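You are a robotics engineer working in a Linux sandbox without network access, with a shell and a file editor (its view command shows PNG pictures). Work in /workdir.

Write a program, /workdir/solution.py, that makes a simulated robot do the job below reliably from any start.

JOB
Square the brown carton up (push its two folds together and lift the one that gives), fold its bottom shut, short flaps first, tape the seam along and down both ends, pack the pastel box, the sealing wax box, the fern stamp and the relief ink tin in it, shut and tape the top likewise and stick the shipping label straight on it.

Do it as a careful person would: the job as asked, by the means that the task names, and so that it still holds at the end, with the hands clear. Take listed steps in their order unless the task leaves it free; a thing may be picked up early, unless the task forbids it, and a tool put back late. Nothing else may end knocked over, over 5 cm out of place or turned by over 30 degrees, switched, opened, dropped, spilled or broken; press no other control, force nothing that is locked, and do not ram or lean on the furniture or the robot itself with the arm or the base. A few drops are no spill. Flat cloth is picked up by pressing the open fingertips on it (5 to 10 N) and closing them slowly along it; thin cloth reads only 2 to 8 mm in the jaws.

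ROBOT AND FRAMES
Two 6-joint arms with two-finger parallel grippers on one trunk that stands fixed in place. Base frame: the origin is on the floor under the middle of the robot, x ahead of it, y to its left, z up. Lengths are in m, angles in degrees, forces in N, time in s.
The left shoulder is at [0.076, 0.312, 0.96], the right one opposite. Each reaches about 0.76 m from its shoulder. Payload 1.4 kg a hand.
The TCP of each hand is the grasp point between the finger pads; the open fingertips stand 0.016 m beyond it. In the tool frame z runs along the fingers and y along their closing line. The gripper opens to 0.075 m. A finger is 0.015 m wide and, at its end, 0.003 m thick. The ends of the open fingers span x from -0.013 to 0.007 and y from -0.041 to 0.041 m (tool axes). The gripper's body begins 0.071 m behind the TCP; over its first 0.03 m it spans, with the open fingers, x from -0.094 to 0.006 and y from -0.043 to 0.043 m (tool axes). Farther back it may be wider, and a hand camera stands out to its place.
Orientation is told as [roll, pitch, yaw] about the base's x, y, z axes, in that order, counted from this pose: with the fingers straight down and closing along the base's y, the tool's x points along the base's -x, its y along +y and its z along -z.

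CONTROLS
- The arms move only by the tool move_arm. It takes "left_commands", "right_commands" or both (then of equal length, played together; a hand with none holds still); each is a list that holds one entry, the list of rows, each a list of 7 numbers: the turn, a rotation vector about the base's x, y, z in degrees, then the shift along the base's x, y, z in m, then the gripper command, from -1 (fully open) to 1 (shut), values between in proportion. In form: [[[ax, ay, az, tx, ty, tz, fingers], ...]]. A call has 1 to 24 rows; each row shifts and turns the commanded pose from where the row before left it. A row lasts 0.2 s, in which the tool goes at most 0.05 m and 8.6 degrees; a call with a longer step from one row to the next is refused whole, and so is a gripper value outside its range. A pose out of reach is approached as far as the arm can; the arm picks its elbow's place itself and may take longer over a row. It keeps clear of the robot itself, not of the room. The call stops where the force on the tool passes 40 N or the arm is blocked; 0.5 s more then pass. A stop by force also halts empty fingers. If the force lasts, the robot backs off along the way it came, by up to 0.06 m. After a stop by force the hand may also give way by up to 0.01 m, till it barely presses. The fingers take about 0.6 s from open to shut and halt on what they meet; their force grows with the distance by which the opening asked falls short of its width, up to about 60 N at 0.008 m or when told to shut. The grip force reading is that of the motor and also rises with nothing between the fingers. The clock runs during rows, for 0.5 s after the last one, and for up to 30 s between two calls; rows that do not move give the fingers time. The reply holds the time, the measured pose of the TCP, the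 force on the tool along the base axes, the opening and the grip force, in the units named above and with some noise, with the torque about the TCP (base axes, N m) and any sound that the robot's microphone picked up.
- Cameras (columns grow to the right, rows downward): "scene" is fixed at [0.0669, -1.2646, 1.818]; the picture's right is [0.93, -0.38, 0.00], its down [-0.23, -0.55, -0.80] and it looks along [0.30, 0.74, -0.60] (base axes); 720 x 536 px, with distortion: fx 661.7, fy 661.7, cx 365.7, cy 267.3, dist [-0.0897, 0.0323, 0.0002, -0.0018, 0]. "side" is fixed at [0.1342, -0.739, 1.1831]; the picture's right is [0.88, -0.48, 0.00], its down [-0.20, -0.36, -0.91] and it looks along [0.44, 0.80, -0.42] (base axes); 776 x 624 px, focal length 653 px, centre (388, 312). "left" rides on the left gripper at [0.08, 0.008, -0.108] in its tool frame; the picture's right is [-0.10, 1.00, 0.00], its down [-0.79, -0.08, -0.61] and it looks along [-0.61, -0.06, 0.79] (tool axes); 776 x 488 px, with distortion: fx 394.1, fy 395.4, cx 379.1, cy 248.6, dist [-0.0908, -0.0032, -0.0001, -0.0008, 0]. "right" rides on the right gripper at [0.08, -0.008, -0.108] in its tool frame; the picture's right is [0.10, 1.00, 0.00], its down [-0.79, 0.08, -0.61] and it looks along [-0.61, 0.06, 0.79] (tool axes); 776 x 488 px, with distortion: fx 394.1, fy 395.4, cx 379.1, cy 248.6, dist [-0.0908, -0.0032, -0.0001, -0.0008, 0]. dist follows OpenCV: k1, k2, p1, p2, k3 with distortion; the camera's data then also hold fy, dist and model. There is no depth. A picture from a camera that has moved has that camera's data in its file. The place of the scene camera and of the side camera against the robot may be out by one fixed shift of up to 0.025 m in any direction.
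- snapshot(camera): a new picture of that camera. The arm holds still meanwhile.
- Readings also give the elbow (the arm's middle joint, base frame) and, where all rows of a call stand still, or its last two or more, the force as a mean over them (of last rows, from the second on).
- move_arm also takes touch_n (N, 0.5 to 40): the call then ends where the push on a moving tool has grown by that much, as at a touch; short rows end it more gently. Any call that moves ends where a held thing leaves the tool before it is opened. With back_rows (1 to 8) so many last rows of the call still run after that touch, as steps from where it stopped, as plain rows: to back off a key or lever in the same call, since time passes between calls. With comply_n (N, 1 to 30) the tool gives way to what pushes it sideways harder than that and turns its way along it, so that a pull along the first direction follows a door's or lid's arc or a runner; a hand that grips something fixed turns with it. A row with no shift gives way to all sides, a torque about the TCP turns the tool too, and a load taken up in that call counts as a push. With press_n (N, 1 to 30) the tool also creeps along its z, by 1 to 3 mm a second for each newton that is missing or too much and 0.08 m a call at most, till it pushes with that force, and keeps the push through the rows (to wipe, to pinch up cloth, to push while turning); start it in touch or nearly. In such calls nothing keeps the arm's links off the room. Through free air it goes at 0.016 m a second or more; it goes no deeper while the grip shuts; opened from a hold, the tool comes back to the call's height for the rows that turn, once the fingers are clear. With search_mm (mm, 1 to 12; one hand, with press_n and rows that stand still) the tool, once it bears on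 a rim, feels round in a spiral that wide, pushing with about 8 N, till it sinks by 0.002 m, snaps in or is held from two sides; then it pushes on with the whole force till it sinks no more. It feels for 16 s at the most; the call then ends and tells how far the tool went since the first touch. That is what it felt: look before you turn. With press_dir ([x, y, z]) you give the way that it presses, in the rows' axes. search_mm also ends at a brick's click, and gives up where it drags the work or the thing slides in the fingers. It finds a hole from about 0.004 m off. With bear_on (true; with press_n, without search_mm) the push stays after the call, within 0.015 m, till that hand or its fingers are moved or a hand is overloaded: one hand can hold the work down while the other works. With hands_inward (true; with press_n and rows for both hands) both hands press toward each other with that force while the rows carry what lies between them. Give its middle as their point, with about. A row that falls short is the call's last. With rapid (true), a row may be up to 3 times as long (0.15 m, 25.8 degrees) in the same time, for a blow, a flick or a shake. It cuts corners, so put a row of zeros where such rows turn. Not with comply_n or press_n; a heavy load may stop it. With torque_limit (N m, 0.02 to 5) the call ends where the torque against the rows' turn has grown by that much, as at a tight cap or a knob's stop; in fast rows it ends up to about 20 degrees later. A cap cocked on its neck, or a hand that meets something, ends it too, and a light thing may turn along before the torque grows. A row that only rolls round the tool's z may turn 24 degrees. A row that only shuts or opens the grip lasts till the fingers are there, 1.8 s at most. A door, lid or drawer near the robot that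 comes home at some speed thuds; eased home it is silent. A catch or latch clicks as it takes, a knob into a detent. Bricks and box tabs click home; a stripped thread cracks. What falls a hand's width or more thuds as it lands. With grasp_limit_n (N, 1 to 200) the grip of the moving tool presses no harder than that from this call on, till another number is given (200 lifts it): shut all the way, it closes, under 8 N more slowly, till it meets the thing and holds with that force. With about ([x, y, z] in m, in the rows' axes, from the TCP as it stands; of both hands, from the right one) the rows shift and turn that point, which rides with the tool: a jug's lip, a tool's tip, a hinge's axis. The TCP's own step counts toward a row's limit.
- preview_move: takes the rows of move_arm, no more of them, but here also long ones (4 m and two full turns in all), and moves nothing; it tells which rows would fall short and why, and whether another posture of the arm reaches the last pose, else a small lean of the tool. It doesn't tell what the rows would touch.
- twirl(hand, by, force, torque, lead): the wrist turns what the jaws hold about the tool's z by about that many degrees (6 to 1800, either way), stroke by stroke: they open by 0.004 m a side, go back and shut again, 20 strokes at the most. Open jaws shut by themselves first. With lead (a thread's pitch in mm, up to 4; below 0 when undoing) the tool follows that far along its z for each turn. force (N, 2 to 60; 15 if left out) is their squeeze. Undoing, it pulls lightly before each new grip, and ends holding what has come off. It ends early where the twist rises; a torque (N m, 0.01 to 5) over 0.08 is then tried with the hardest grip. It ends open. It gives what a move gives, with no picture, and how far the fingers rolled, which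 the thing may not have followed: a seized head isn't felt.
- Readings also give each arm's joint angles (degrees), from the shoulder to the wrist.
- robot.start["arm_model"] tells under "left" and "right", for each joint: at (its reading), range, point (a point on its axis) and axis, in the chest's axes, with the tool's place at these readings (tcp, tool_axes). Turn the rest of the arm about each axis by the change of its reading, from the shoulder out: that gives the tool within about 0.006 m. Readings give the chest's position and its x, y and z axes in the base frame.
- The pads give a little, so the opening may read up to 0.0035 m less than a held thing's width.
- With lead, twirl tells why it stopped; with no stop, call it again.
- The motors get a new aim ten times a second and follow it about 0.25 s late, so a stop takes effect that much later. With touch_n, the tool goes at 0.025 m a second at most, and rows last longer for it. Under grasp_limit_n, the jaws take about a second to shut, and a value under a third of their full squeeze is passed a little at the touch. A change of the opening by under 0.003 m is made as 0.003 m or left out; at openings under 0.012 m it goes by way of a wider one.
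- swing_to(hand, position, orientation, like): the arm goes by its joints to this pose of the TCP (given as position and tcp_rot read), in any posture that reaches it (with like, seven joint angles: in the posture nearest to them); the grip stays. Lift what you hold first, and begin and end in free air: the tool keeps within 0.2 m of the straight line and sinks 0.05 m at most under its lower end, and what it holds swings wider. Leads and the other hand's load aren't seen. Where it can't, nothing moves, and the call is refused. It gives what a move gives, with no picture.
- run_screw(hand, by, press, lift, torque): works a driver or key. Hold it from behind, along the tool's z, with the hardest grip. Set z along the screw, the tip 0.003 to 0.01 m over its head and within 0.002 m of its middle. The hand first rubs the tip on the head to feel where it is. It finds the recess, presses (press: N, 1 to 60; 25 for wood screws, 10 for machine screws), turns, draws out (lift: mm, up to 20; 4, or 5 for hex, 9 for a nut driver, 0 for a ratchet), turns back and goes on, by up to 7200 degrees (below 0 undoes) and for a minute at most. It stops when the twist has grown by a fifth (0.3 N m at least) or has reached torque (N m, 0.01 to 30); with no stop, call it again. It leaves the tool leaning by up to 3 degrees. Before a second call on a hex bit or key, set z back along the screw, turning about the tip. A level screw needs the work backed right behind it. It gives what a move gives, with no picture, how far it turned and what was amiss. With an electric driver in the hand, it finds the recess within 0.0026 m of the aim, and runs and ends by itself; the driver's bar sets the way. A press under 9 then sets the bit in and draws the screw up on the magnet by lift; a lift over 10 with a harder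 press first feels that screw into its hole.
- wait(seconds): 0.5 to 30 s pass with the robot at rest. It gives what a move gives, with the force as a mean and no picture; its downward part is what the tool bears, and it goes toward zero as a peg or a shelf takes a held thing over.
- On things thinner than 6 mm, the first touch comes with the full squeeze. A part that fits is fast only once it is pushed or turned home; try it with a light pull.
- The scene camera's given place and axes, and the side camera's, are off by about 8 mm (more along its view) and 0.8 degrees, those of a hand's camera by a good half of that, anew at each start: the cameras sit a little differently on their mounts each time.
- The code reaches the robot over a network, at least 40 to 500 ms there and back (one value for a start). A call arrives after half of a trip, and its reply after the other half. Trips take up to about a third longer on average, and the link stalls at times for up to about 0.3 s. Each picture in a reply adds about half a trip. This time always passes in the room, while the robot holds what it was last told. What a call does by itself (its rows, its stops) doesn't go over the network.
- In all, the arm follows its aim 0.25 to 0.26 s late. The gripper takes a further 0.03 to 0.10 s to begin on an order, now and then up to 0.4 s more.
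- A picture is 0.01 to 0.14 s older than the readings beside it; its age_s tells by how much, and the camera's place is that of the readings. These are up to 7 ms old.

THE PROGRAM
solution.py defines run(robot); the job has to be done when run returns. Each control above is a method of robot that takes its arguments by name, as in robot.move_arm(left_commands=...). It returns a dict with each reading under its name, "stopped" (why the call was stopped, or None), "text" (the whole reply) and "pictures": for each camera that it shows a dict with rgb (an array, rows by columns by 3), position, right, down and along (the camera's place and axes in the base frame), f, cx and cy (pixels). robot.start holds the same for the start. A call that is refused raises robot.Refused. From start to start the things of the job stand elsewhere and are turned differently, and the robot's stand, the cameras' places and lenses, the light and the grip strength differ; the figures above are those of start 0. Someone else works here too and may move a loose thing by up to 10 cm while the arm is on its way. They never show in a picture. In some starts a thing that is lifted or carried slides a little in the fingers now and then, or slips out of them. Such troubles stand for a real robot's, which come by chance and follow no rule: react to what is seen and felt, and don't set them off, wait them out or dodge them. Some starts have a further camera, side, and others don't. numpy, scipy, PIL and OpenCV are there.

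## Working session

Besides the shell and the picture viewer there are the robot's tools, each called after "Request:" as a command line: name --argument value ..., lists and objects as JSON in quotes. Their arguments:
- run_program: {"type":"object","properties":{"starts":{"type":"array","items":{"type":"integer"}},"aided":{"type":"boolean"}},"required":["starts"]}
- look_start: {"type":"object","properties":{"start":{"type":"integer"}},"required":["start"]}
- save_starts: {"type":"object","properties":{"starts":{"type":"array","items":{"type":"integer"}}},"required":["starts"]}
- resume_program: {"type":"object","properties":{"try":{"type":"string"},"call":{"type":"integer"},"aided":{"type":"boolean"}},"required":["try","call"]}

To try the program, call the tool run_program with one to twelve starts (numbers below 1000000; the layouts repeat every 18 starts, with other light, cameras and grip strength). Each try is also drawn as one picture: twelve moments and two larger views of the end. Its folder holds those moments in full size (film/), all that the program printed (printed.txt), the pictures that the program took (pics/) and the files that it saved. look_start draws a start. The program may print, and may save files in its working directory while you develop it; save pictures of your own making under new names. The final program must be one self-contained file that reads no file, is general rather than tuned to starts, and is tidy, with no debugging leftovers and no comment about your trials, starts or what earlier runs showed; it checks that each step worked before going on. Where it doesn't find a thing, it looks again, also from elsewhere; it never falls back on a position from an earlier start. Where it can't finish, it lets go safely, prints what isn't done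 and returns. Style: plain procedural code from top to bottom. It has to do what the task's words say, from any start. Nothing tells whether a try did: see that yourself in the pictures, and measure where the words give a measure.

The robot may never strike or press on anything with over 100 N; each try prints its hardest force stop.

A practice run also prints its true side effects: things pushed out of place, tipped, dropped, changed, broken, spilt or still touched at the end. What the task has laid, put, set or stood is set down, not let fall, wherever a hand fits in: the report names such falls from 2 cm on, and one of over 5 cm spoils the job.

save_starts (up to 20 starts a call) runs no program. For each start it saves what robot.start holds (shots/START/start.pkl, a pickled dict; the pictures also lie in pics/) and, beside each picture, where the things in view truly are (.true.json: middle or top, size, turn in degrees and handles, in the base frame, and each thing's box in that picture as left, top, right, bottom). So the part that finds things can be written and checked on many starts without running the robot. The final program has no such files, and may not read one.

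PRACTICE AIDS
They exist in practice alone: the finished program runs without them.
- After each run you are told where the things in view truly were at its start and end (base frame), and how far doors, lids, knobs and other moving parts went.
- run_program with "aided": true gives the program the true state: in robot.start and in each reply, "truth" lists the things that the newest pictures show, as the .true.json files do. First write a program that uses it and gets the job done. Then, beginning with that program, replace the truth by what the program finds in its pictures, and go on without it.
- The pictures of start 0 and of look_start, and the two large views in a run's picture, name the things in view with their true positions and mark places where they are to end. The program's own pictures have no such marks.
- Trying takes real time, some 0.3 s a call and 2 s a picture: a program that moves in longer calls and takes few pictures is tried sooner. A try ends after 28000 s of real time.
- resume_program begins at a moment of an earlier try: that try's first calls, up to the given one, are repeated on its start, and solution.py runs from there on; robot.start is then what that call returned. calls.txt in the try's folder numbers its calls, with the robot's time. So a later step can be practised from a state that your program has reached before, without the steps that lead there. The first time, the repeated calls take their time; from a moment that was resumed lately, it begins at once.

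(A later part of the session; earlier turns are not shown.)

Request:
run_program --starts '[0,4,3,7]' --aided true

```text
start 0: the program ran to its end; ended at 297 s after 113 calls; force stops 0; side effects: none; picture: runs/082_start0/film.png
truly, at the start (base frame, m): brown carton middle [0.54, -0.063, 0.722], turned -111.0 degrees; pastel box middle [0.405, 0.252, 0.731], turned -26.0 degrees; brown carton inside top [0.498, -0.047, 0.793], turned -111.0 degrees; sealing wax box middle [0.414, 0.148, 0.73], turned -4.0 degrees; fern stamp middle [0.572, 0.229, 0.732], turned -149.0 degrees; relief ink tin middle [0.535, 0.124, 0.737], turned 62.0 degrees; shipping label middle [0.703, 0.185, 0.795], turned -78.0 degrees; brown carton back bottom flap middle [0.409, -0.163, 0.731], turned to 0.0 degrees (shut 90.0, open 0.0); brown carton front bottom flap middle [0.459, -0.032, 0.722], turned to 0.0 degrees (shut 90.0, open 0.0); brown carton right bottom flap middle [0.4, -0.197, 0.724], turned to -0.0 degrees (shut 90.0, open 0.0); brown carton left bottom flap middle [0.476, -0.001, 0.728], turned to 0.0 degrees (shut 90.0, open 0.0); brown carton back wall middle [0.489, -0.194, 0.731], turned to 178.0 degrees (shut 90.0, open 0.0); brown carton right wall middle [0.477, -0.227, 0.724], turned to 2.0 degrees (shut 90.0, open 0.0); brown carton left wall middle [0.553, -0.031, 0.728], turned to 2.0 degrees (shut 90.0, open 0.0); brown carton back top flap middle [0.57, -0.225, 0.731], turned to 0.0 degrees (shut 90.0, open 0.0); brown carton right top flap middle [0.554, -0.256, 0.724], turned to -0.0 degrees (shut 90.0, open 0.0)
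truly, at the end (base frame, m): pastel box middle [0.405, 0.252, 0.731], turned -26.0 degrees; brown carton inside top [0.496, -0.049, 0.794], turned -110.0 degrees; sealing wax box middle [0.414, 0.148, 0.73], turned -4.0 degrees; fern stamp middle [0.572, 0.229, 0.732], turned -149.0 degrees; relief ink tin middle [0.535, 0.124, 0.737], turned 62.0 degrees; shipping label middle [0.452, -0.09, 0.732], turned -131.0 degrees; brown carton left bottom flap middle [0.472, -0.003, 0.728], turned to 0.4 degrees (shut 90.0, open 0.0)
truly, parts that move: brown carton back bottom flap turns from 90 (shut) to 0 (open) degrees: 0 at the start, 0 to 0.6 on the way, 0.6 at the end; brown carton front bottom flap turns from 90 (shut) to 0 (open) degrees: 0 at the start, 0 to 0.1 on the way, -0 at the end; brown carton right bottom flap turns from 90 (shut) to 0 (open) degrees: -0 at the start, -0.1 to -0 on the way, -0.1 at the end; brown carton left bottom flap turns from 90 (shut) to 0 (open) degrees: 0 at the start, 0 to 0.5 on the way, 0.4 at the end; brown carton back wall turns from 90 (shut) to 0 (open) degrees: 178 at the start, 178 to 178 on the way, 178 at the end; brown carton right wall turns from 90 (shut) to 0 (open) degrees: 2 at the start, 2 to 2 on the way, 2 at the end; brown carton left wall turns from 90 (shut) to 0 (open) degrees: 2 at the start, 2 to 2 on the way, 2 at the end; brown carton back top flap turns from 90 (shut) to 0 (open) degrees: 0 at the start, 0 to 0 on the way, 0 at the end
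Not done: squaring the carton up, shutting and taping its bottom, packing the pastel box, packing the sealing wax box, packing the fern stamp, packing the relief ink tin, shutting and taping its top, sticking the label on

start 4: the program ran to its end; ended at 220 s after 106 calls; force stops 0; side effects: none; picture: runs/082_start4/film.png
truly, at the start (base frame, m): brown carton middle [0.368, -0.153, 0.722], turned -93.0 degrees; pastel box middle [0.257, 0.189, 0.731], turned -87.0 degrees; brown carton inside top [0.324, -0.15, 0.793], turned -93.0 degrees; sealing wax box middle [0.43, 0.189, 0.73], turned 39.0 degrees; fern stamp middle [0.311, 0.091, 0.732], turned 36.0 degrees; relief ink tin middle [0.406, 0.066, 0.737], turned 120.0 degrees; shipping label middle [0.543, 0.07, 0.795], turned -75.0 degrees; brown carton left bottom flap middle [0.288, -0.113, 0.728], turned to 0.0 degrees (shut 90.0, open 0.0); brown carton front bottom flap middle [0.282, -0.148, 0.722], turned to 0.0 degrees (shut 90.0, open 0.0); brown carton left wall middle [0.37, -0.118, 0.728], turned to 2.0 degrees (shut 90.0, open 0.0); brown carton left top flap middle [0.453, -0.123, 0.728], turned to 0.0 degrees (shut 90.0, open 0.0); brown carton back bottom flap middle [0.274, -0.287, 0.731], turned to 0.0 degrees (shut 90.0, open 0.0); brown carton front top flap middle [0.454, -0.158, 0.722], turned to 0.0 degrees (shut 90.0, open 0.0); brown carton back wall middle [0.36, -0.293, 0.731], turned to 178.0 degrees (shut 90.0, open 0.0); brown carton right bottom flap middle [0.275, -0.323, 0.724], turned to -0.0 degrees (shut 90.0, open 0.0); brown carton right wall middle [0.358, -0.328, 0.724], turned to 2.0 degrees (shut 90.0, open 0.0)
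truly, at the end (base frame, m): brown carton middle [0.366, -0.151, 0.722], turned -93.0 degrees; pastel box middle [0.257, 0.189, 0.731], turned -87.0 degrees; brown carton inside top [0.321, -0.149, 0.793], turned -93.0 degrees; sealing wax box middle [0.43, 0.189, 0.73], turned 39.0 degrees; fern stamp middle [0.311, 0.091, 0.732], turned 36.0 degrees; relief ink tin middle [0.406, 0.066, 0.737], turned 120.0 degrees; shipping label middle [0.357, -0.13, 0.731], turned -134.0 degrees; brown carton right bottom flap middle [0.274, -0.322, 0.724], turned to -0.0 degrees (shut 90.0, open 0.0); brown carton back bottom flap middle [0.272, -0.287, 0.731], turned to 0.0 degrees (shut 90.0, open 0.0); brown carton right wall middle [0.356, -0.326, 0.724], turned to 2.0 degrees (shut 90.0, open 0.0); brown carton back wall middle [0.358, -0.291, 0.731], turned to 178.0 degrees (shut 90.0, open 0.0); red tape gun middle [0.42, -0.488, 0.749], turned 11.0 degrees; brown carton right top flap middle [0.439, -0.331, 0.724], turned to -0.0 degrees (shut 90.0, open 0.0); brown carton back top flap middle [0.444, -0.296, 0.731], turned to 0.0 degrees (shut 90.0, open 0.0); brown carton front bottom flap middle [0.279, -0.147, 0.722], turned to 0.1 degrees (shut 90.0, open 0.0); brown carton left bottom flap middle [0.285, -0.112, 0.728], turned to 0.0 degrees (shut 90.0, open 0.0)
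truly, parts that move: brown carton left bottom flap turns from 90 (shut) to 0 (open) degrees: 0 at the start, 0 to 0 on the way, 0 at the end; brown carton front bottom flap turns from 90 (shut) to 0 (open) degrees: 0 at the start, 0 to 0.1 on the way, 0.1 at the end; brown carton left wall turns from 90 (shut) to 0 (open) degrees: 2 at the start, 2 to 2 on the way, 2 at the end; brown carton left top flap turns from 90 (shut) to 0 (open) degrees: 0 at the start, 0 to 0 on the way, 0 at the end; brown carton back bottom flap turns from 90 (shut) to 0 (open) degrees: 0 at the start, 0 to 0 on the way, 0 at the end; brown carton front top flap turns from 90 (shut) to 0 (open) degrees: 0 at the start, 0 to 0 on the way, 0 at the end; brown carton back wall turns from 90 (shut) to 0 (open) degrees: 178 at the start, 178 to 178 on the way, 178 at the end; brown carton right bottom flap turns from 90 (shut) to 0 (open) degrees: -0 at the start, -0 to -0 on the way, -0 at the end
Not done: squaring the carton up, shutting and taping its bottom, packing the pastel box, packing the sealing wax box, packing the fern stamp, packing the relief ink tin, shutting and taping its top, sticking the label on

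start 3: the program ran to its end; ended at 280 s after 105 calls; force stops 0; side effects: none; picture: runs/082_start3/film.png
truly, at the start (base frame, m): brown carton middle [0.488, -0.261, 0.722], turned -93.0 degrees; pastel box middle [0.567, -0.066, 0.731], turned -58.0 degrees; brown carton inside top [0.443, -0.258, 0.793], turned -93.0 degrees; sealing wax box middle [0.445, -0.05, 0.73], turned -168.0 degrees; fern stamp middle [0.546, 0.064, 0.732], turned -73.0 degrees; relief ink tin middle [0.717, -0.138, 0.737], turned 14.0 degrees; shipping label middle [0.702, -0.001, 0.795], turned -103.0 degrees; brown carton left bottom flap middle [0.407, -0.221, 0.728], turned to 0.0 degrees (shut 90.0, open 0.0); brown carton front bottom flap middle [0.401, -0.256, 0.722], turned to 0.0 degrees (shut 90.0, open 0.0); brown carton left wall middle [0.489, -0.226, 0.728], turned to 2.0 degrees (shut 90.0, open 0.0); brown carton back bottom flap middle [0.394, -0.396, 0.731], turned to 0.0 degrees (shut 90.0, open 0.0); brown carton right bottom flap middle [0.396, -0.431, 0.724], turned to -0.0 degrees (shut 90.0, open 0.0); brown carton back wall middle [0.48, -0.4, 0.731], turned to 178.0 degrees (shut 90.0, open 0.0); brown carton left top flap middle [0.572, -0.23, 0.728], turned to 0.0 degrees (shut 90.0, open 0.0); brown carton front top flap middle [0.574, -0.265, 0.722], turned to 0.0 degrees (shut 90.0, open 0.0); brown carton right wall middle [0.478, -0.436, 0.724], turned to 2.0 degrees (shut 90.0, open 0.0)
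truly, at the end (base frame, m): brown carton middle [0.487, -0.261, 0.722], turned -93.0 degrees; pastel box middle [0.567, -0.066, 0.731], turned -58.0 degrees; brown carton inside top [0.442, -0.259, 0.793], turned -93.0 degrees; sealing wax box middle [0.443, -0.048, 0.73], turned -170.0 degrees; fern stamp middle [0.546, 0.064, 0.732], turned -73.0 degrees; relief ink tin middle [0.717, -0.138, 0.737], turned 14.0 degrees; shipping label middle [0.448, -0.14, 0.726], turned -132.0 degrees; brown carton right bottom flap middle [0.396, -0.432, 0.724], turned to -0.0 degrees (shut 90.0, open 0.0); brown carton back bottom flap middle [0.394, -0.397, 0.731], turned to 0.0 degrees (shut 90.0, open 0.0); brown carton right wall middle [0.479, -0.436, 0.724], turned to 2.0 degrees (shut 90.0, open 0.0)
truly, parts that move: brown carton left bottom flap turns from 90 (shut) to 0 (open) degrees: 0 at the start, 0 to 0.4 on the way, 0.4 at the end; brown carton front bottom flap turns from 90 (shut) to 0 (open) degrees: 0 at the start, 0 to 0.1 on the way, 0 at the end; brown carton left wall turns from 90 (shut) to 0 (open) degrees: 2 at the start, 2 to 2 on the way, 2 at the end; brown carton back bottom flap turns from 90 (shut) to 0 (open) degrees: 0 at the start, 0 to 0 on the way, 0 at the end; brown carton right bottom flap turns from 90 (shut) to 0 (open) degrees: -0 at the start, -0 to -0 on the way, -0 at the end; brown carton back wall turns from 90 (shut) to 0 (open) degrees: 178 at the start, 178 to 178 on the way, 178 at the end; brown carton left top flap turns from 90 (shut) to 0 (open) degrees: 0 at the start, 0 to 0 on the way, 0 at the end; brown carton front top flap turns from 90 (shut) to 0 (open) degrees: 0 at the start, 0 to 0 on the way, 0 at the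 end
Not done: squaring the carton up, shutting and taping its bottom, packing the pastel box, packing the sealing wax box, packing the fern stamp, packing the relief ink tin, shutting and taping its top, sticking the label on

start 7: the program ran to its end; ended at 233 s after 113 calls; force stops 0; side effects: none; picture: runs/082_start7/film.png
truly, at the start (base frame, m): brown carton middle [0.517, -0.143, 0.722], turned -123.0 degrees; pastel box middle [0.418, 0.09, 0.731], turned -46.0 degrees; brown carton inside top [0.48, -0.118, 0.793], turned -123.0 degrees; sealing wax box middle [0.546, 0.081, 0.73], turned 8.0 degrees; fern stamp middle [0.49, 0.197, 0.732], turned -137.0 degrees; relief ink tin middle [0.366, 0.192, 0.737], turned -38.0 degrees; shipping label middle [0.637, 0.083, 0.795], turned -78.0 degrees; brown carton back bottom flap middle [0.368, -0.212, 0.731], turned to 0.0 degrees (shut 90.0, open 0.0); brown carton right bottom flap middle [0.352, -0.244, 0.724], turned to -0.0 degrees (shut 90.0, open 0.0); brown carton front bottom flap middle [0.445, -0.095, 0.722], turned to 0.0 degrees (shut 90.0, open 0.0); brown carton left bottom flap middle [0.468, -0.068, 0.728], turned to 0.0 degrees (shut 90.0, open 0.0); brown carton back wall middle [0.44, -0.26, 0.731], turned to 178.0 degrees (shut 90.0, open 0.0); brown carton right wall middle [0.421, -0.289, 0.724], turned to 2.0 degrees (shut 90.0, open 0.0); brown carton left wall middle [0.537, -0.114, 0.728], turned to 2.0 degrees (shut 90.0, open 0.0); brown carton back top flap middle [0.512, -0.307, 0.731], turned to 0.0 degrees (shut 90.0, open 0.0); brown carton right top flap middle [0.49, -0.335, 0.724], turned to -0.0 degrees (shut 90.0, open 0.0)
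truly, at the end (base frame, m): pastel box middle [0.418, 0.09, 0.731], turned -46.0 degrees; brown carton inside top [0.478, -0.12, 0.793], turned -123.0 degrees; sealing wax box middle [0.546, 0.081, 0.73], turned 8.0 degrees; fern stamp middle [0.49, 0.197, 0.732], turned -137.0 degrees; relief ink tin middle [0.366, 0.192, 0.737], turned -38.0 degrees; shipping label middle [0.451, -0.14, 0.732], turned -130.0 degrees; brown carton right bottom flap middle [0.352, -0.247, 0.724], turned to -0.1 degrees (shut 90.0, open 0.0)
truly, parts that move: brown carton back bottom flap turns from 90 (shut) to 0 (open) degrees: 0 at the start, 0 to 0.6 on the way, 0.5 at the end; brown carton right bottom flap turns from 90 (shut) to 0 (open) degrees: -0 at the start, -0.1 to -0 on the way, -0.1 at the end; brown carton front bottom flap turns from 90 (shut) to 0 (open) degrees: 0 at the start, 0 to 0.1 on the way, 0 at the end; brown carton left bottom flap turns from 90 (shut) to 0 (open) degrees: 0 at the start, 0 to 0.5 on the way, 0.4 at the end; brown carton back wall turns from 90 (shut) to 0 (open) degrees: 178 at the start, 178 to 178 on the way, 178 at the end; brown carton right wall turns from 90 (shut) to 0 (open) degrees: 2 at the start, 2 to 2 on the way, 2 at the end; brown carton left wall turns from 90 (shut) to 0 (open) degrees: 2 at the start, 2 to 2 on the way, 2 at the end; brown carton back top flap turns from 90 (shut) to 0 (open) degrees: 0 at the start, 0 to 0 on the way, 0 at the end
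Not done: squaring the carton up, shutting and taping its bottom, packing the pastel box, packing the sealing wax box, packing the fern stamp, packing the relief ink tin, shutting and taping its top, sticking the label on
```

```bash
cd /workdir; W=200 dev/lg 082_start0 2 3 | grep -v "^{'name" | cut -c1-200; for s in 4 3 7; do echo; W=200 dev/lg 082_start$s 2 3 | grep -E "RETRY|TEXT|label|  L |stuck|lack" | grep -v "^{'name" | cut -c1-150; done; cat /tmp/sim_a.txt
```

```text
== 2 stick_label  t=121.6 real=276
t153.7 R 140,-514,988 e1,2,-2/1 F0,0,1 m17 
t158.3 L 600,197,988 e0,-3,-1/0 F1,0,-1 m11  | c514,-129,726 psi-21 th2 
   label [ 0.697  0.184 15.   ] {'name': 'shipping label', 'centre': [0.703, 0.185, 0.795], 'size': [0.06, 0.09, 0.0], 'yaw': -78.0, 'tilt': 0, 'foot_top_z': [0.794, 0.796]}
   label score [ -0.043   0.538   0.63    0.63    0.687   0.687   0.706   0.706  -2.269 -22.061  -8.948 -23.651 -23.628 -23.691]
t171.5 L 610,163,820 e-3,1,-1/0 F2,0,-1 m14 w33.9  | c515,-129,727 psi-21 th2 
t172.8 L 624,167,800 e-3,2,-1/0 F3,0,-1 m15 w33.9 
   L 2090 ([0.703, 0.185, 0.795], -78.0, 0, [0.794, 0.796]) [0.741, 0.193, 0.757]
t174.8 L 630,167,803 e3,2,3/1 F1,0,-1 m15 w33.9 
t176.0 L 623,165,795 e-4,0,-6/1 F2,0,-1 m15 w33.9 
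t177.2 L 626,167,798 e-1,2,-2/0 F0,0,0 m15 w33.9 
t178.9 L 656,173,801 e0,0,1/0 F2,0,-1 m16 w33.9 
   L 2092 ([0.703, 0.185, 0.795], -78.0, 0, [0.794, 0.796]) [0.741, 0.193, 0.757]
t181.9 L 657,173,803 e1,-1,3/1 F1,0,-1 m16 
   L 2094 ([0.705, 0.185, 0.8], -78.0, 1, [0.795, 0.805]) [0.741, 0.193, 0.757]
t185.4 L 669,173,823 e6,-2,8/2 F0,0,0 m5 
   L 2096 ([0.711, 0.184, 0.81], -77.0, 10, [0.795, 0.825]) [0.741, 0.193, 0.757]
t189.6 L 598,158,869 e-1,0,-4/0 F-1,0,1 m9 
   L 2103 ([0.639, 0.171, 0.842], -77.0, 35, [0.817, 0.868]) [0.741, 0.193, 0.757]
t193.6 L 419,-61,818 e-1,-1,-1/0 F-2,2,2 m28  | c515,-129,726 psi-21 th2 
t197.5 R 417,-147,992 e-3,3,-2/1 F0,-1,1 m14 
   LOCATED 512,-126,-21 sq2 fl0,0,0,0 moved2 err -2,3,-0.1 th2
t203.9 L 418,-59,796 e-2,0,-3/1 F0,0,0 m28 
   L 2168 ([0.448, -0.088, 0.764], -134.0, 39, [0.736, 0.791]) [0.741, 0.193, 0.757]
   label turn [ 0.701  0.184 12.   ] [ 0.697  0.184 15.   ]
t207.8 L 420,-59,787 e1,0,-2/0 F-1,1,1 m27 
   L 2120 ([0.455, -0.085, 0.757], -131.0, 34, [0.732, 0.782]) [0.741, 0.193, 0.757]
t209.9 L 416,-56,783 e-3,3,-6/1 F0,0,0 m27 
t211.2 L 418,-59,789 e-1,0,0/0 F1,-1,-1 m27 
t213.9 L 418,-61,753 e-1,-2,2/1 F1,-1,-1 m26  | c515,-130,726 psi-21 th2 
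   L 2122 ([0.456, -0.09, 0.74], -132.0, 1, [0.732, 0.748]) [0.741, 0.193, 0.757]
t219.9 R 468,-104,781 e-2,1,-1/0 F0,0,0 m31  | c516,-130,726 psi-21 th2 
t222.7 R 468,-105,746 e-3,0,-2/1 F0,0,-8 m32 
   L 2176 ([0.456, -0.09, 0.74], -132.0, 0, [0.732, 0.748]) [0.741, 0.193, 0.757]
t226.0 L 419,-62,755 e0,-3,5/1 F1,-1,-2 m26 w9.9 
   L 2128 ([0.456, -0.09, 0.739], -132.0, 0, [0.732, 0.747]) [0.741, 0.193, 0.757]
t230.0 L 372,-19,751 e-3,0,-2/0 F0,0,0 m14 w9.9 
   L 2129 ([0.455, -0.088, 0.733], -132.0, 0, [0.732, 0.734]) [0.741, 0.193, 0.757]
t232.3 L 364,-12,806 e-3,0,-3/0 F1,-1,-1 m25 w9.9 
   L 2131 ([0.455, -0.088, 0.733], -132.0, 0, [0.732, 0.734]) [0.741, 0.193, 0.757]
t235.0 R 471,-104,787 e1,2,0/1 F0,0,-1 m31 
   L 2178 ([0.455, -0.088, 0.733], -132.0, 0, [0.732, 0.734]) [0.741, 0.193, 0.757]
== 3 press_label  t=235.0 real=509
t239.9 L 290,300,990 e0,0,0/0 F0,0,2 m19 
   LOCATED 513,-128,-21 sq2 fl0,0,0,0 moved2 err -3,2,-0.2 th2
   stuck [  0.452  -0.085 -42.   ] 0.0 {'name': 'shipping label', 'centre': [0.455, -0.088, 0.733], 'size': [0.06, 0.09, 0.0], 'yaw': -132.0, 'tilt': 0, 'foot_top_z': [0.732, 0.734]}
t246.7 R 482,-108,777 e2,3,0/0 F0,0,-2 m30 
t248.0 R 483,-110,777 e4,0,0/0 F1,0,-2 m30 
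t249.2 R 477,-110,775 e-2,0,-2/0 F0,0,-1 m30 
t261.2 R 421,-61,758 e-3,0,1/1 F1,0,-1 m38  | c515,-130,726 psi-21 th2 
t274.4 R 433,-47,754 e-3,0,-4/1 F0,0,2 m34  | c514,-130,726 psi-21 th2 
t287.9 R 409,-75,754 e-3,0,-3/1 F0,0,1 m42  | c513,-130,726 psi-20 th2 
t290.3 R 412,-94,813 e0,0,-1/0 F0,0,1 m41 
t291.8 L 291,300,993 e1,0,3/1 F0,0,-1 m19 
t296.9 R 139,-514,992 e1,2,2/1 F0,0,0 m17 

== 2 stick_label  t=94.9 real=237
   label [ 0.538  0.066 17.5  ] {'name': 'shipping label', 'centre': [0.543, 0.07, 0.795], 'size': [0.06, 0.09, 0.0], 'yaw': -75.0, 'tilt': 0, 'foot_t
   label score [ -9.759  -3.502 -13.241  -0.297 -18.181  -8.619 -24.99  -15.223 -37.281 -19.991 -67.758 -22.705 -58.013 -23.038]
   L 2090 ([0.543, 0.07, 0.795], -75.0, 0, [0.794, 0.796]) [0.58, 0.079, 0.757]
   L 2092 ([0.543, 0.07, 0.795], -75.0, 0, [0.794, 0.796]) [0.58, 0.079, 0.757]
   L 2094 ([0.544, 0.07, 0.8], -75.0, 1, [0.795, 0.806]) [0.58, 0.079, 0.757]
   L 2096 ([0.548, 0.071, 0.808], -74.0, 3, [0.795, 0.822]) [0.58, 0.079, 0.757]
   L 2103 ([0.48, 0.054, 0.847], -75.0, 35, [0.822, 0.872]) [0.58, 0.079, 0.757]
   L 2168 ([0.362, -0.13, 0.77], -134.0, 36, [0.744, 0.796]) [0.58, 0.079, 0.757]
   label turn [ 0.538  0.068 17.5  ] [ 0.538  0.066 17.5  ]
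   L 2120 ([0.361, -0.13, 0.759], -134.0, 38, [0.733, 0.786]) [0.58, 0.079, 0.757]
   TEXT ["left hand out of reach, approached as far as the arm can: row 5 (row 5: the arm would meet the robot's body; short by 0.004 m and 0.0 degree
   L 2122 ([0.365, -0.136, 0.751], -134.0, 25, [0.731, 0.77]) [0.58, 0.079, 0.757]
   L 2176 ([0.363, -0.134, 0.75], -134.0, 48, [0.731, 0.77]) [0.58, 0.079, 0.757]
   L 2128 ([0.362, -0.134, 0.748], -134.0, 43, [0.73, 0.766]) [0.58, 0.079, 0.757]
   TEXT ["left hand out of reach, approached as far as the arm can: row 1 (row 1: the arm would meet the robot's body; short by 0.01 m and 1.0 degrees
   L 2129 ([0.362, -0.134, 0.748], -134.0, 43, [0.73, 0.766]) [0.58, 0.079, 0.757]
   L 2131 ([0.358, -0.13, 0.732], -134.0, 4, [0.73, 0.734]) [0.58, 0.079, 0.757]
   L 2178 ([0.358, -0.13, 0.731], -134.0, 2, [0.729, 0.733]) [0.58, 0.079, 0.757]
== 3 press_label  t=167.7 real=416
   stuck [  0.355  -0.137 -43.5  ] -1.5 {'name': 'shipping label', 'centre': [0.358, -0.13, 0.731], 'size': [0.06, 0.09, 0.0], 'yaw': -134.0, 'tilt': 

== 2 stick_label  t=113.2 real=254
   label [ 0.699  0.004 -9.   ] {'name': 'shipping label', 'centre': [0.702, -0.001, 0.795], 'size': [0.06, 0.09, 0.0], 'yaw': -103.0, 'tilt': 0, 'foo
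   label score [ -9.459  -0.674  -6.599  -2.967  -4.865 -12.634  -3.281 -23.797 -10.552 -23.796 -23.789 -23.79  -23.785 -23.816]
   L 2090 ([0.702, -0.001, 0.795], -103.0, 0, [0.794, 0.796]) [0.739, -0.01, 0.757]
   L 2092 ([0.702, -0.001, 0.795], -103.0, 0, [0.794, 0.796]) [0.739, -0.01, 0.757]
   L 2094 ([0.703, -0.001, 0.8], -103.0, 0, [0.795, 0.806]) [0.739, -0.01, 0.757]
   L 2096 ([0.706, -0.005, 0.813], -102.0, 19, [0.795, 0.831]) [0.739, -0.01, 0.757]
   L 2103 ([0.637, 0.012, 0.844], -102.0, 35, [0.819, 0.87]) [0.739, -0.01, 0.757]
   L 2168 ([0.442, -0.136, 0.764], -135.0, 42, [0.735, 0.793]) [0.739, -0.01, 0.757]
   label turn [  0.7     0.004 -12.   ] [ 0.699  0.004 -9.   ]
   L 2120 ([0.447, -0.137, 0.759], -133.0, 38, [0.733, 0.786]) [0.739, -0.01, 0.757]
   L 2122 ([0.452, -0.141, 0.738], -132.0, 8, [0.728, 0.748]) [0.739, -0.01, 0.757]
   L 2176 ([0.452, -0.142, 0.738], -132.0, 11, [0.727, 0.749]) [0.739, -0.01, 0.757]
   L 2128 ([0.452, -0.141, 0.737], -132.0, 8, [0.726, 0.747]) [0.739, -0.01, 0.757]
   L 2129 ([0.45, -0.14, 0.73], -132.0, 6, [0.726, 0.734]) [0.739, -0.01, 0.757]
   L 2131 ([0.45, -0.14, 0.729], -132.0, 6, [0.726, 0.733]) [0.739, -0.01, 0.757]
   L 2178 ([0.45, -0.14, 0.727], -132.0, 2, [0.723, 0.73]) [0.739, -0.01, 0.757]
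== 3 press_label  t=219.6 real=482
   stuck [  0.451  -0.142 -39.   ] 3.0 {'name': 'shipping label', 'centre': [0.45, -0.14, 0.727], 'size': [0.06, 0.09, 0.0], 'yaw': -132.0, 'tilt': 2,

== 2 stick_label  t=122.7 real=280
   label [ 0.633  0.082 10.5  ] {'name': 'shipping label', 'centre': [0.637, 0.083, 0.795], 'size': [0.06, 0.09, 0.0], 'yaw': -78.0, 'tilt': 0, 'foot_
   label score [ -0.043   0.538   0.63    0.63    0.687   0.687  -2.671   0.706  -8.301 -23.093 -16.237 -23.073 -31.64  -23.104]
   L 2090 ([0.637, 0.083, 0.795], -78.0, 0, [0.794, 0.796]) [0.674, 0.091, 0.757]
   L 2092 ([0.637, 0.083, 0.795], -78.0, 0, [0.794, 0.796]) [0.674, 0.091, 0.757]
   L 2094 ([0.638, 0.083, 0.8], -78.0, 0, [0.795, 0.806]) [0.674, 0.091, 0.757]
   L 2096 ([0.643, 0.08, 0.81], -79.0, 14, [0.795, 0.826]) [0.674, 0.091, 0.757]
   L 2103 ([0.573, 0.07, 0.846], -79.0, 36, [0.821, 0.872]) [0.674, 0.091, 0.757]
   L 2168 ([0.449, -0.135, 0.766], -131.0, 42, [0.738, 0.795]) [0.674, 0.091, 0.757]
   label turn [ 0.633  0.081 10.5  ] [ 0.633  0.082 10.5  ]
   L 2120 ([0.45, -0.137, 0.761], -131.0, 38, [0.734, 0.788]) [0.674, 0.091, 0.757]
   L 2122 ([0.455, -0.14, 0.741], -131.0, 1, [0.733, 0.75]) [0.674, 0.091, 0.757]
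   L 2176 ([0.455, -0.14, 0.741], -131.0, 2, [0.732, 0.749]) [0.674, 0.091, 0.757]
   L 2128 ([0.455, -0.14, 0.739], -131.0, 2, [0.732, 0.746]) [0.674, 0.091, 0.757]
   L 2129 ([0.454, -0.139, 0.733], -131.0, 2, [0.732, 0.734]) [0.674, 0.091, 0.757]
   L 2131 ([0.454, -0.139, 0.733], -131.0, 2, [0.732, 0.734]) [0.674, 0.091, 0.757]
   L 2178 ([0.454, -0.139, 0.732], -131.0, 0, [0.732, 0.733]) [0.674, 0.091, 0.757]
== 3 press_label  t=179.7 real=441
   stuck [  0.45   -0.139 -43.5  ] -1.5 {'name': 'shipping label', 'centre': [0.454, -0.139, 0.732], 'size': [0.06, 0.09, 0.0], 'yaw': -131.0, 'tilt':
--- 15 t=1196 calls=457 pics=146 cpu=156
  spot square the carton up 430,-240,-5 -0
  fold_short_flaps[56s] arms4@fold_short_flaps:419
  fold_long_flaps[42s] arms13@swing_flaps:407
  fold_short_flaps[55s] arms3@fold_short_flaps:419
  spot tape the carton 440,-240,36 1
  fold_long_flaps[42s] arms7@swing_flaps:407
  spot tape the carton 440,-240,37 1
  label 1,-5,-2,-2,-3,5,0,10,7,10,3,10,-6,10
  DONE
--- 4 t=1188 calls=461 pics=146 cpu=182
  fold_short_flaps[55s] arms4@fold_short_flaps:419
  fold_long_flaps[40s] arms13@swing_flaps:407
  fold_short_flaps[54s] arms3@fold_short_flaps:419
  spot tape the carton 440,-220,39 1
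  fold_long_flaps[41s] arms14@swing_flaps:407
  spot tape the carton 440,-220,39 1
  label -2,10,-5,10,-9,10,-16,10,-24,10,-50,-15,-62,-23
  DONE
```

```bash
cd /workdir; cat v/lay.py v/top.py; (V=1 timeout 170 python3 v/sim.py 13 > /tmp/sim_a.txt 2>&1 &); V=1 timeout 170 python3 v/sim.py 17 > /tmp/sim_b.txt 2>&1; sleep 3; cat /tmp/sim_a.txt /tmp/sim_b.txt | cut -c1-200; python3 - <<'E'
import cv2,numpy as np
cv2.imwrite('/workdir/view/t2.jpg',np.hstack([cv2.imread(f'/workdir/shots/{s}/pics/000_scene.png') for s in (13,17)]))
E
```

```text
exec(open('/workdir/v/lib.py').read())
D=SimpleNamespace(); log=lambda *a:None
def layout(s):
    """world as in the truth; table, board and gun from the (uncalibrated) scene picture"""
    st=start(s); f=f'/tmp/lay{s}.pkl'; t=truth(s)
    if not os.path.exists(f):
        pics=[develop(st['pictures']['scene'],'scene')]; g.table,g.board=find_table(pics)
        if s==15: g.table=np.array([0.21,-0.57,0])
        fl=find_flat_carton(pics); g.carton={'spot':fl}
        c=t['brown carton']; sp=np.r_[(np.array(c['centre'])+0.07*about(Z,c['yaw'])[:,0])[:2],c['yaw']+90]; off=(sp-fl)*[1,1,0]
        gun=find_gun(pics,facing(0.24,-0.28)+10*Z,(0.26,0.22))
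        if gun is None: print('no gun',s)
        if s in (13,17): gun=np.array([0.015,-0.27,-30])-off+(s==13)*np.array([-0.05,-0.06,0])
        pickle.dump((g.table+off,g.board+off,sp,None if gun is None else gun+off,off),open(f,'wb'))
    g.table,g.board,sp,g.gun,off=pickle.load(open(f,'rb')); g.home=g.gun
    g.carton={"spot":sp,"lying":True,"square":2,"foot":0,"flaps":np.zeros(4)}
    sp=lambda n:np.r_[t[n]['centre'][:2],t[n]['yaw']+90*(t[n]['size'][1]>t[n]['size'][0])]
    g.goods={n:sp(n) for n in GOODS}; g.feeder=sp('shipping label'); g.feeder[2]=wrap(g.feeder[2],180); return off
exec(open('/workdir/v/lay.py').read())
def draw(name=None,extra=()):
    im=np.full((520,760,3),255,np.uint8); px=lambda P:np.int32(np.c_[380-(P[...,1].ravel())*520,470-P[...,0].ravel()*520])
    for x in np.arange(0,0.9,0.1): cv2.line(im,(0,int(470-x*520)),(760,int(470-x*520)),(230,230,230)); cv2.putText(im,f'{x:.1f}',(2,int(470-x*520)),0,0.4,(0,0,0))
    for y in np.arange(-0.7,0.71,0.1): cv2.line(im,(int(380-y*520),0),(int(380-y*520),520),(230,230,230)); cv2.putText(im,f'{y:.1f}',(int(380-y*520)-10,515),0,0.4,(0,0,0))
    cv2.polylines(im,[px(at(g.table,vector(np.array([0.6,0,0,0.6]),np.array([0,0,0.9,0.9]),0)))],False,(255,100,0),2)
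    cv2.polylines(im,[px(at(g.board,vector(0,np.array([0,0.9]),0)))],False,(0,0,0),2)
    def box(s,c):
        m,R,h=s; P=m+options((-1,1),(-1,1),(-1,1)).T*h@R.T; cv2.polylines(im,[cv2.convexHull(px(P))],True,c,1)
    b=g.board; g.board=None
    for s in surroundings(): box(s,(0,0,200))
    g.board=b
    for s in carton_solids()+list(extra): box(s,(0,100,160))
    box(TRUNK[0],(100,100,100))
    for n,s in g.goods.items(): cv2.putText(im,n[:3],tuple(px(origin(s))[0]),0,0.4,(0,0,0))
    return im
if __name__=='__main__' and sys.argv[0].endswith('top.py'):
    ims=[]
    for s in map(int,sys.argv[1:]): layout(s); ims.append(draw()); print(s,g.table,g.board,g.carton['spot'],g.gun,g.feeder,g.goods)
    cv2.imwrite('/workdir/view/t2.jpg',np.hstack(ims))
--- 13 t=143 calls=67 pics=14 cpu=18
  shift:144 best:8
  RETRY shift no way within reach to set the sealing wax box down
  shift:144 best:8
  RETRY shift no way within reach to set the sealing wax box down
  shift:144 best:8
  RETRY shift no way within reach to set the sealing wax box down
  shift:144 best:8
  RETRY shift no way within reach to set the sealing wax box down
  clear_goods[137s] 
  GAVE UP shift
--- 17 t=169 calls=76 pics=15 cpu=23
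  shift:144 best:8
  RETRY shift no way within reach to set the relief ink tin down
  shift:144 best:8
  RETRY shift no way within reach to set the relief ink tin down
  shift:144 best:8
  RETRY shift no way within reach to set the relief ink tin down
  shift:144 best:8
  RETRY shift no way within reach to set the relief ink tin down
  clear_goods[164s] 
  GAVE UP shift
```

View /workdir/view/t2.jpg

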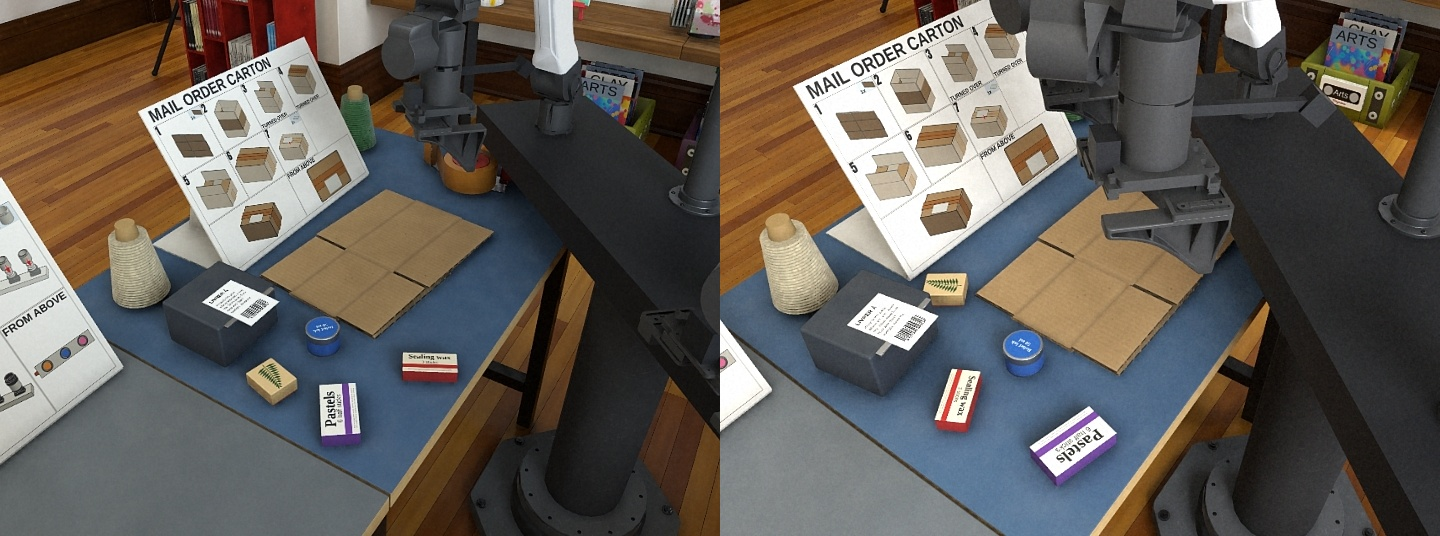

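```bash
cd /workdir; dev/go 66; (for s in 0 1 2 3 5 6 7 8 9 10 11 12 14 16; do python3 v/sim.py $s; done > /tmp/sim_all.txt 2>&1 &)
```

```text
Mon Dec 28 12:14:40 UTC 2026
```

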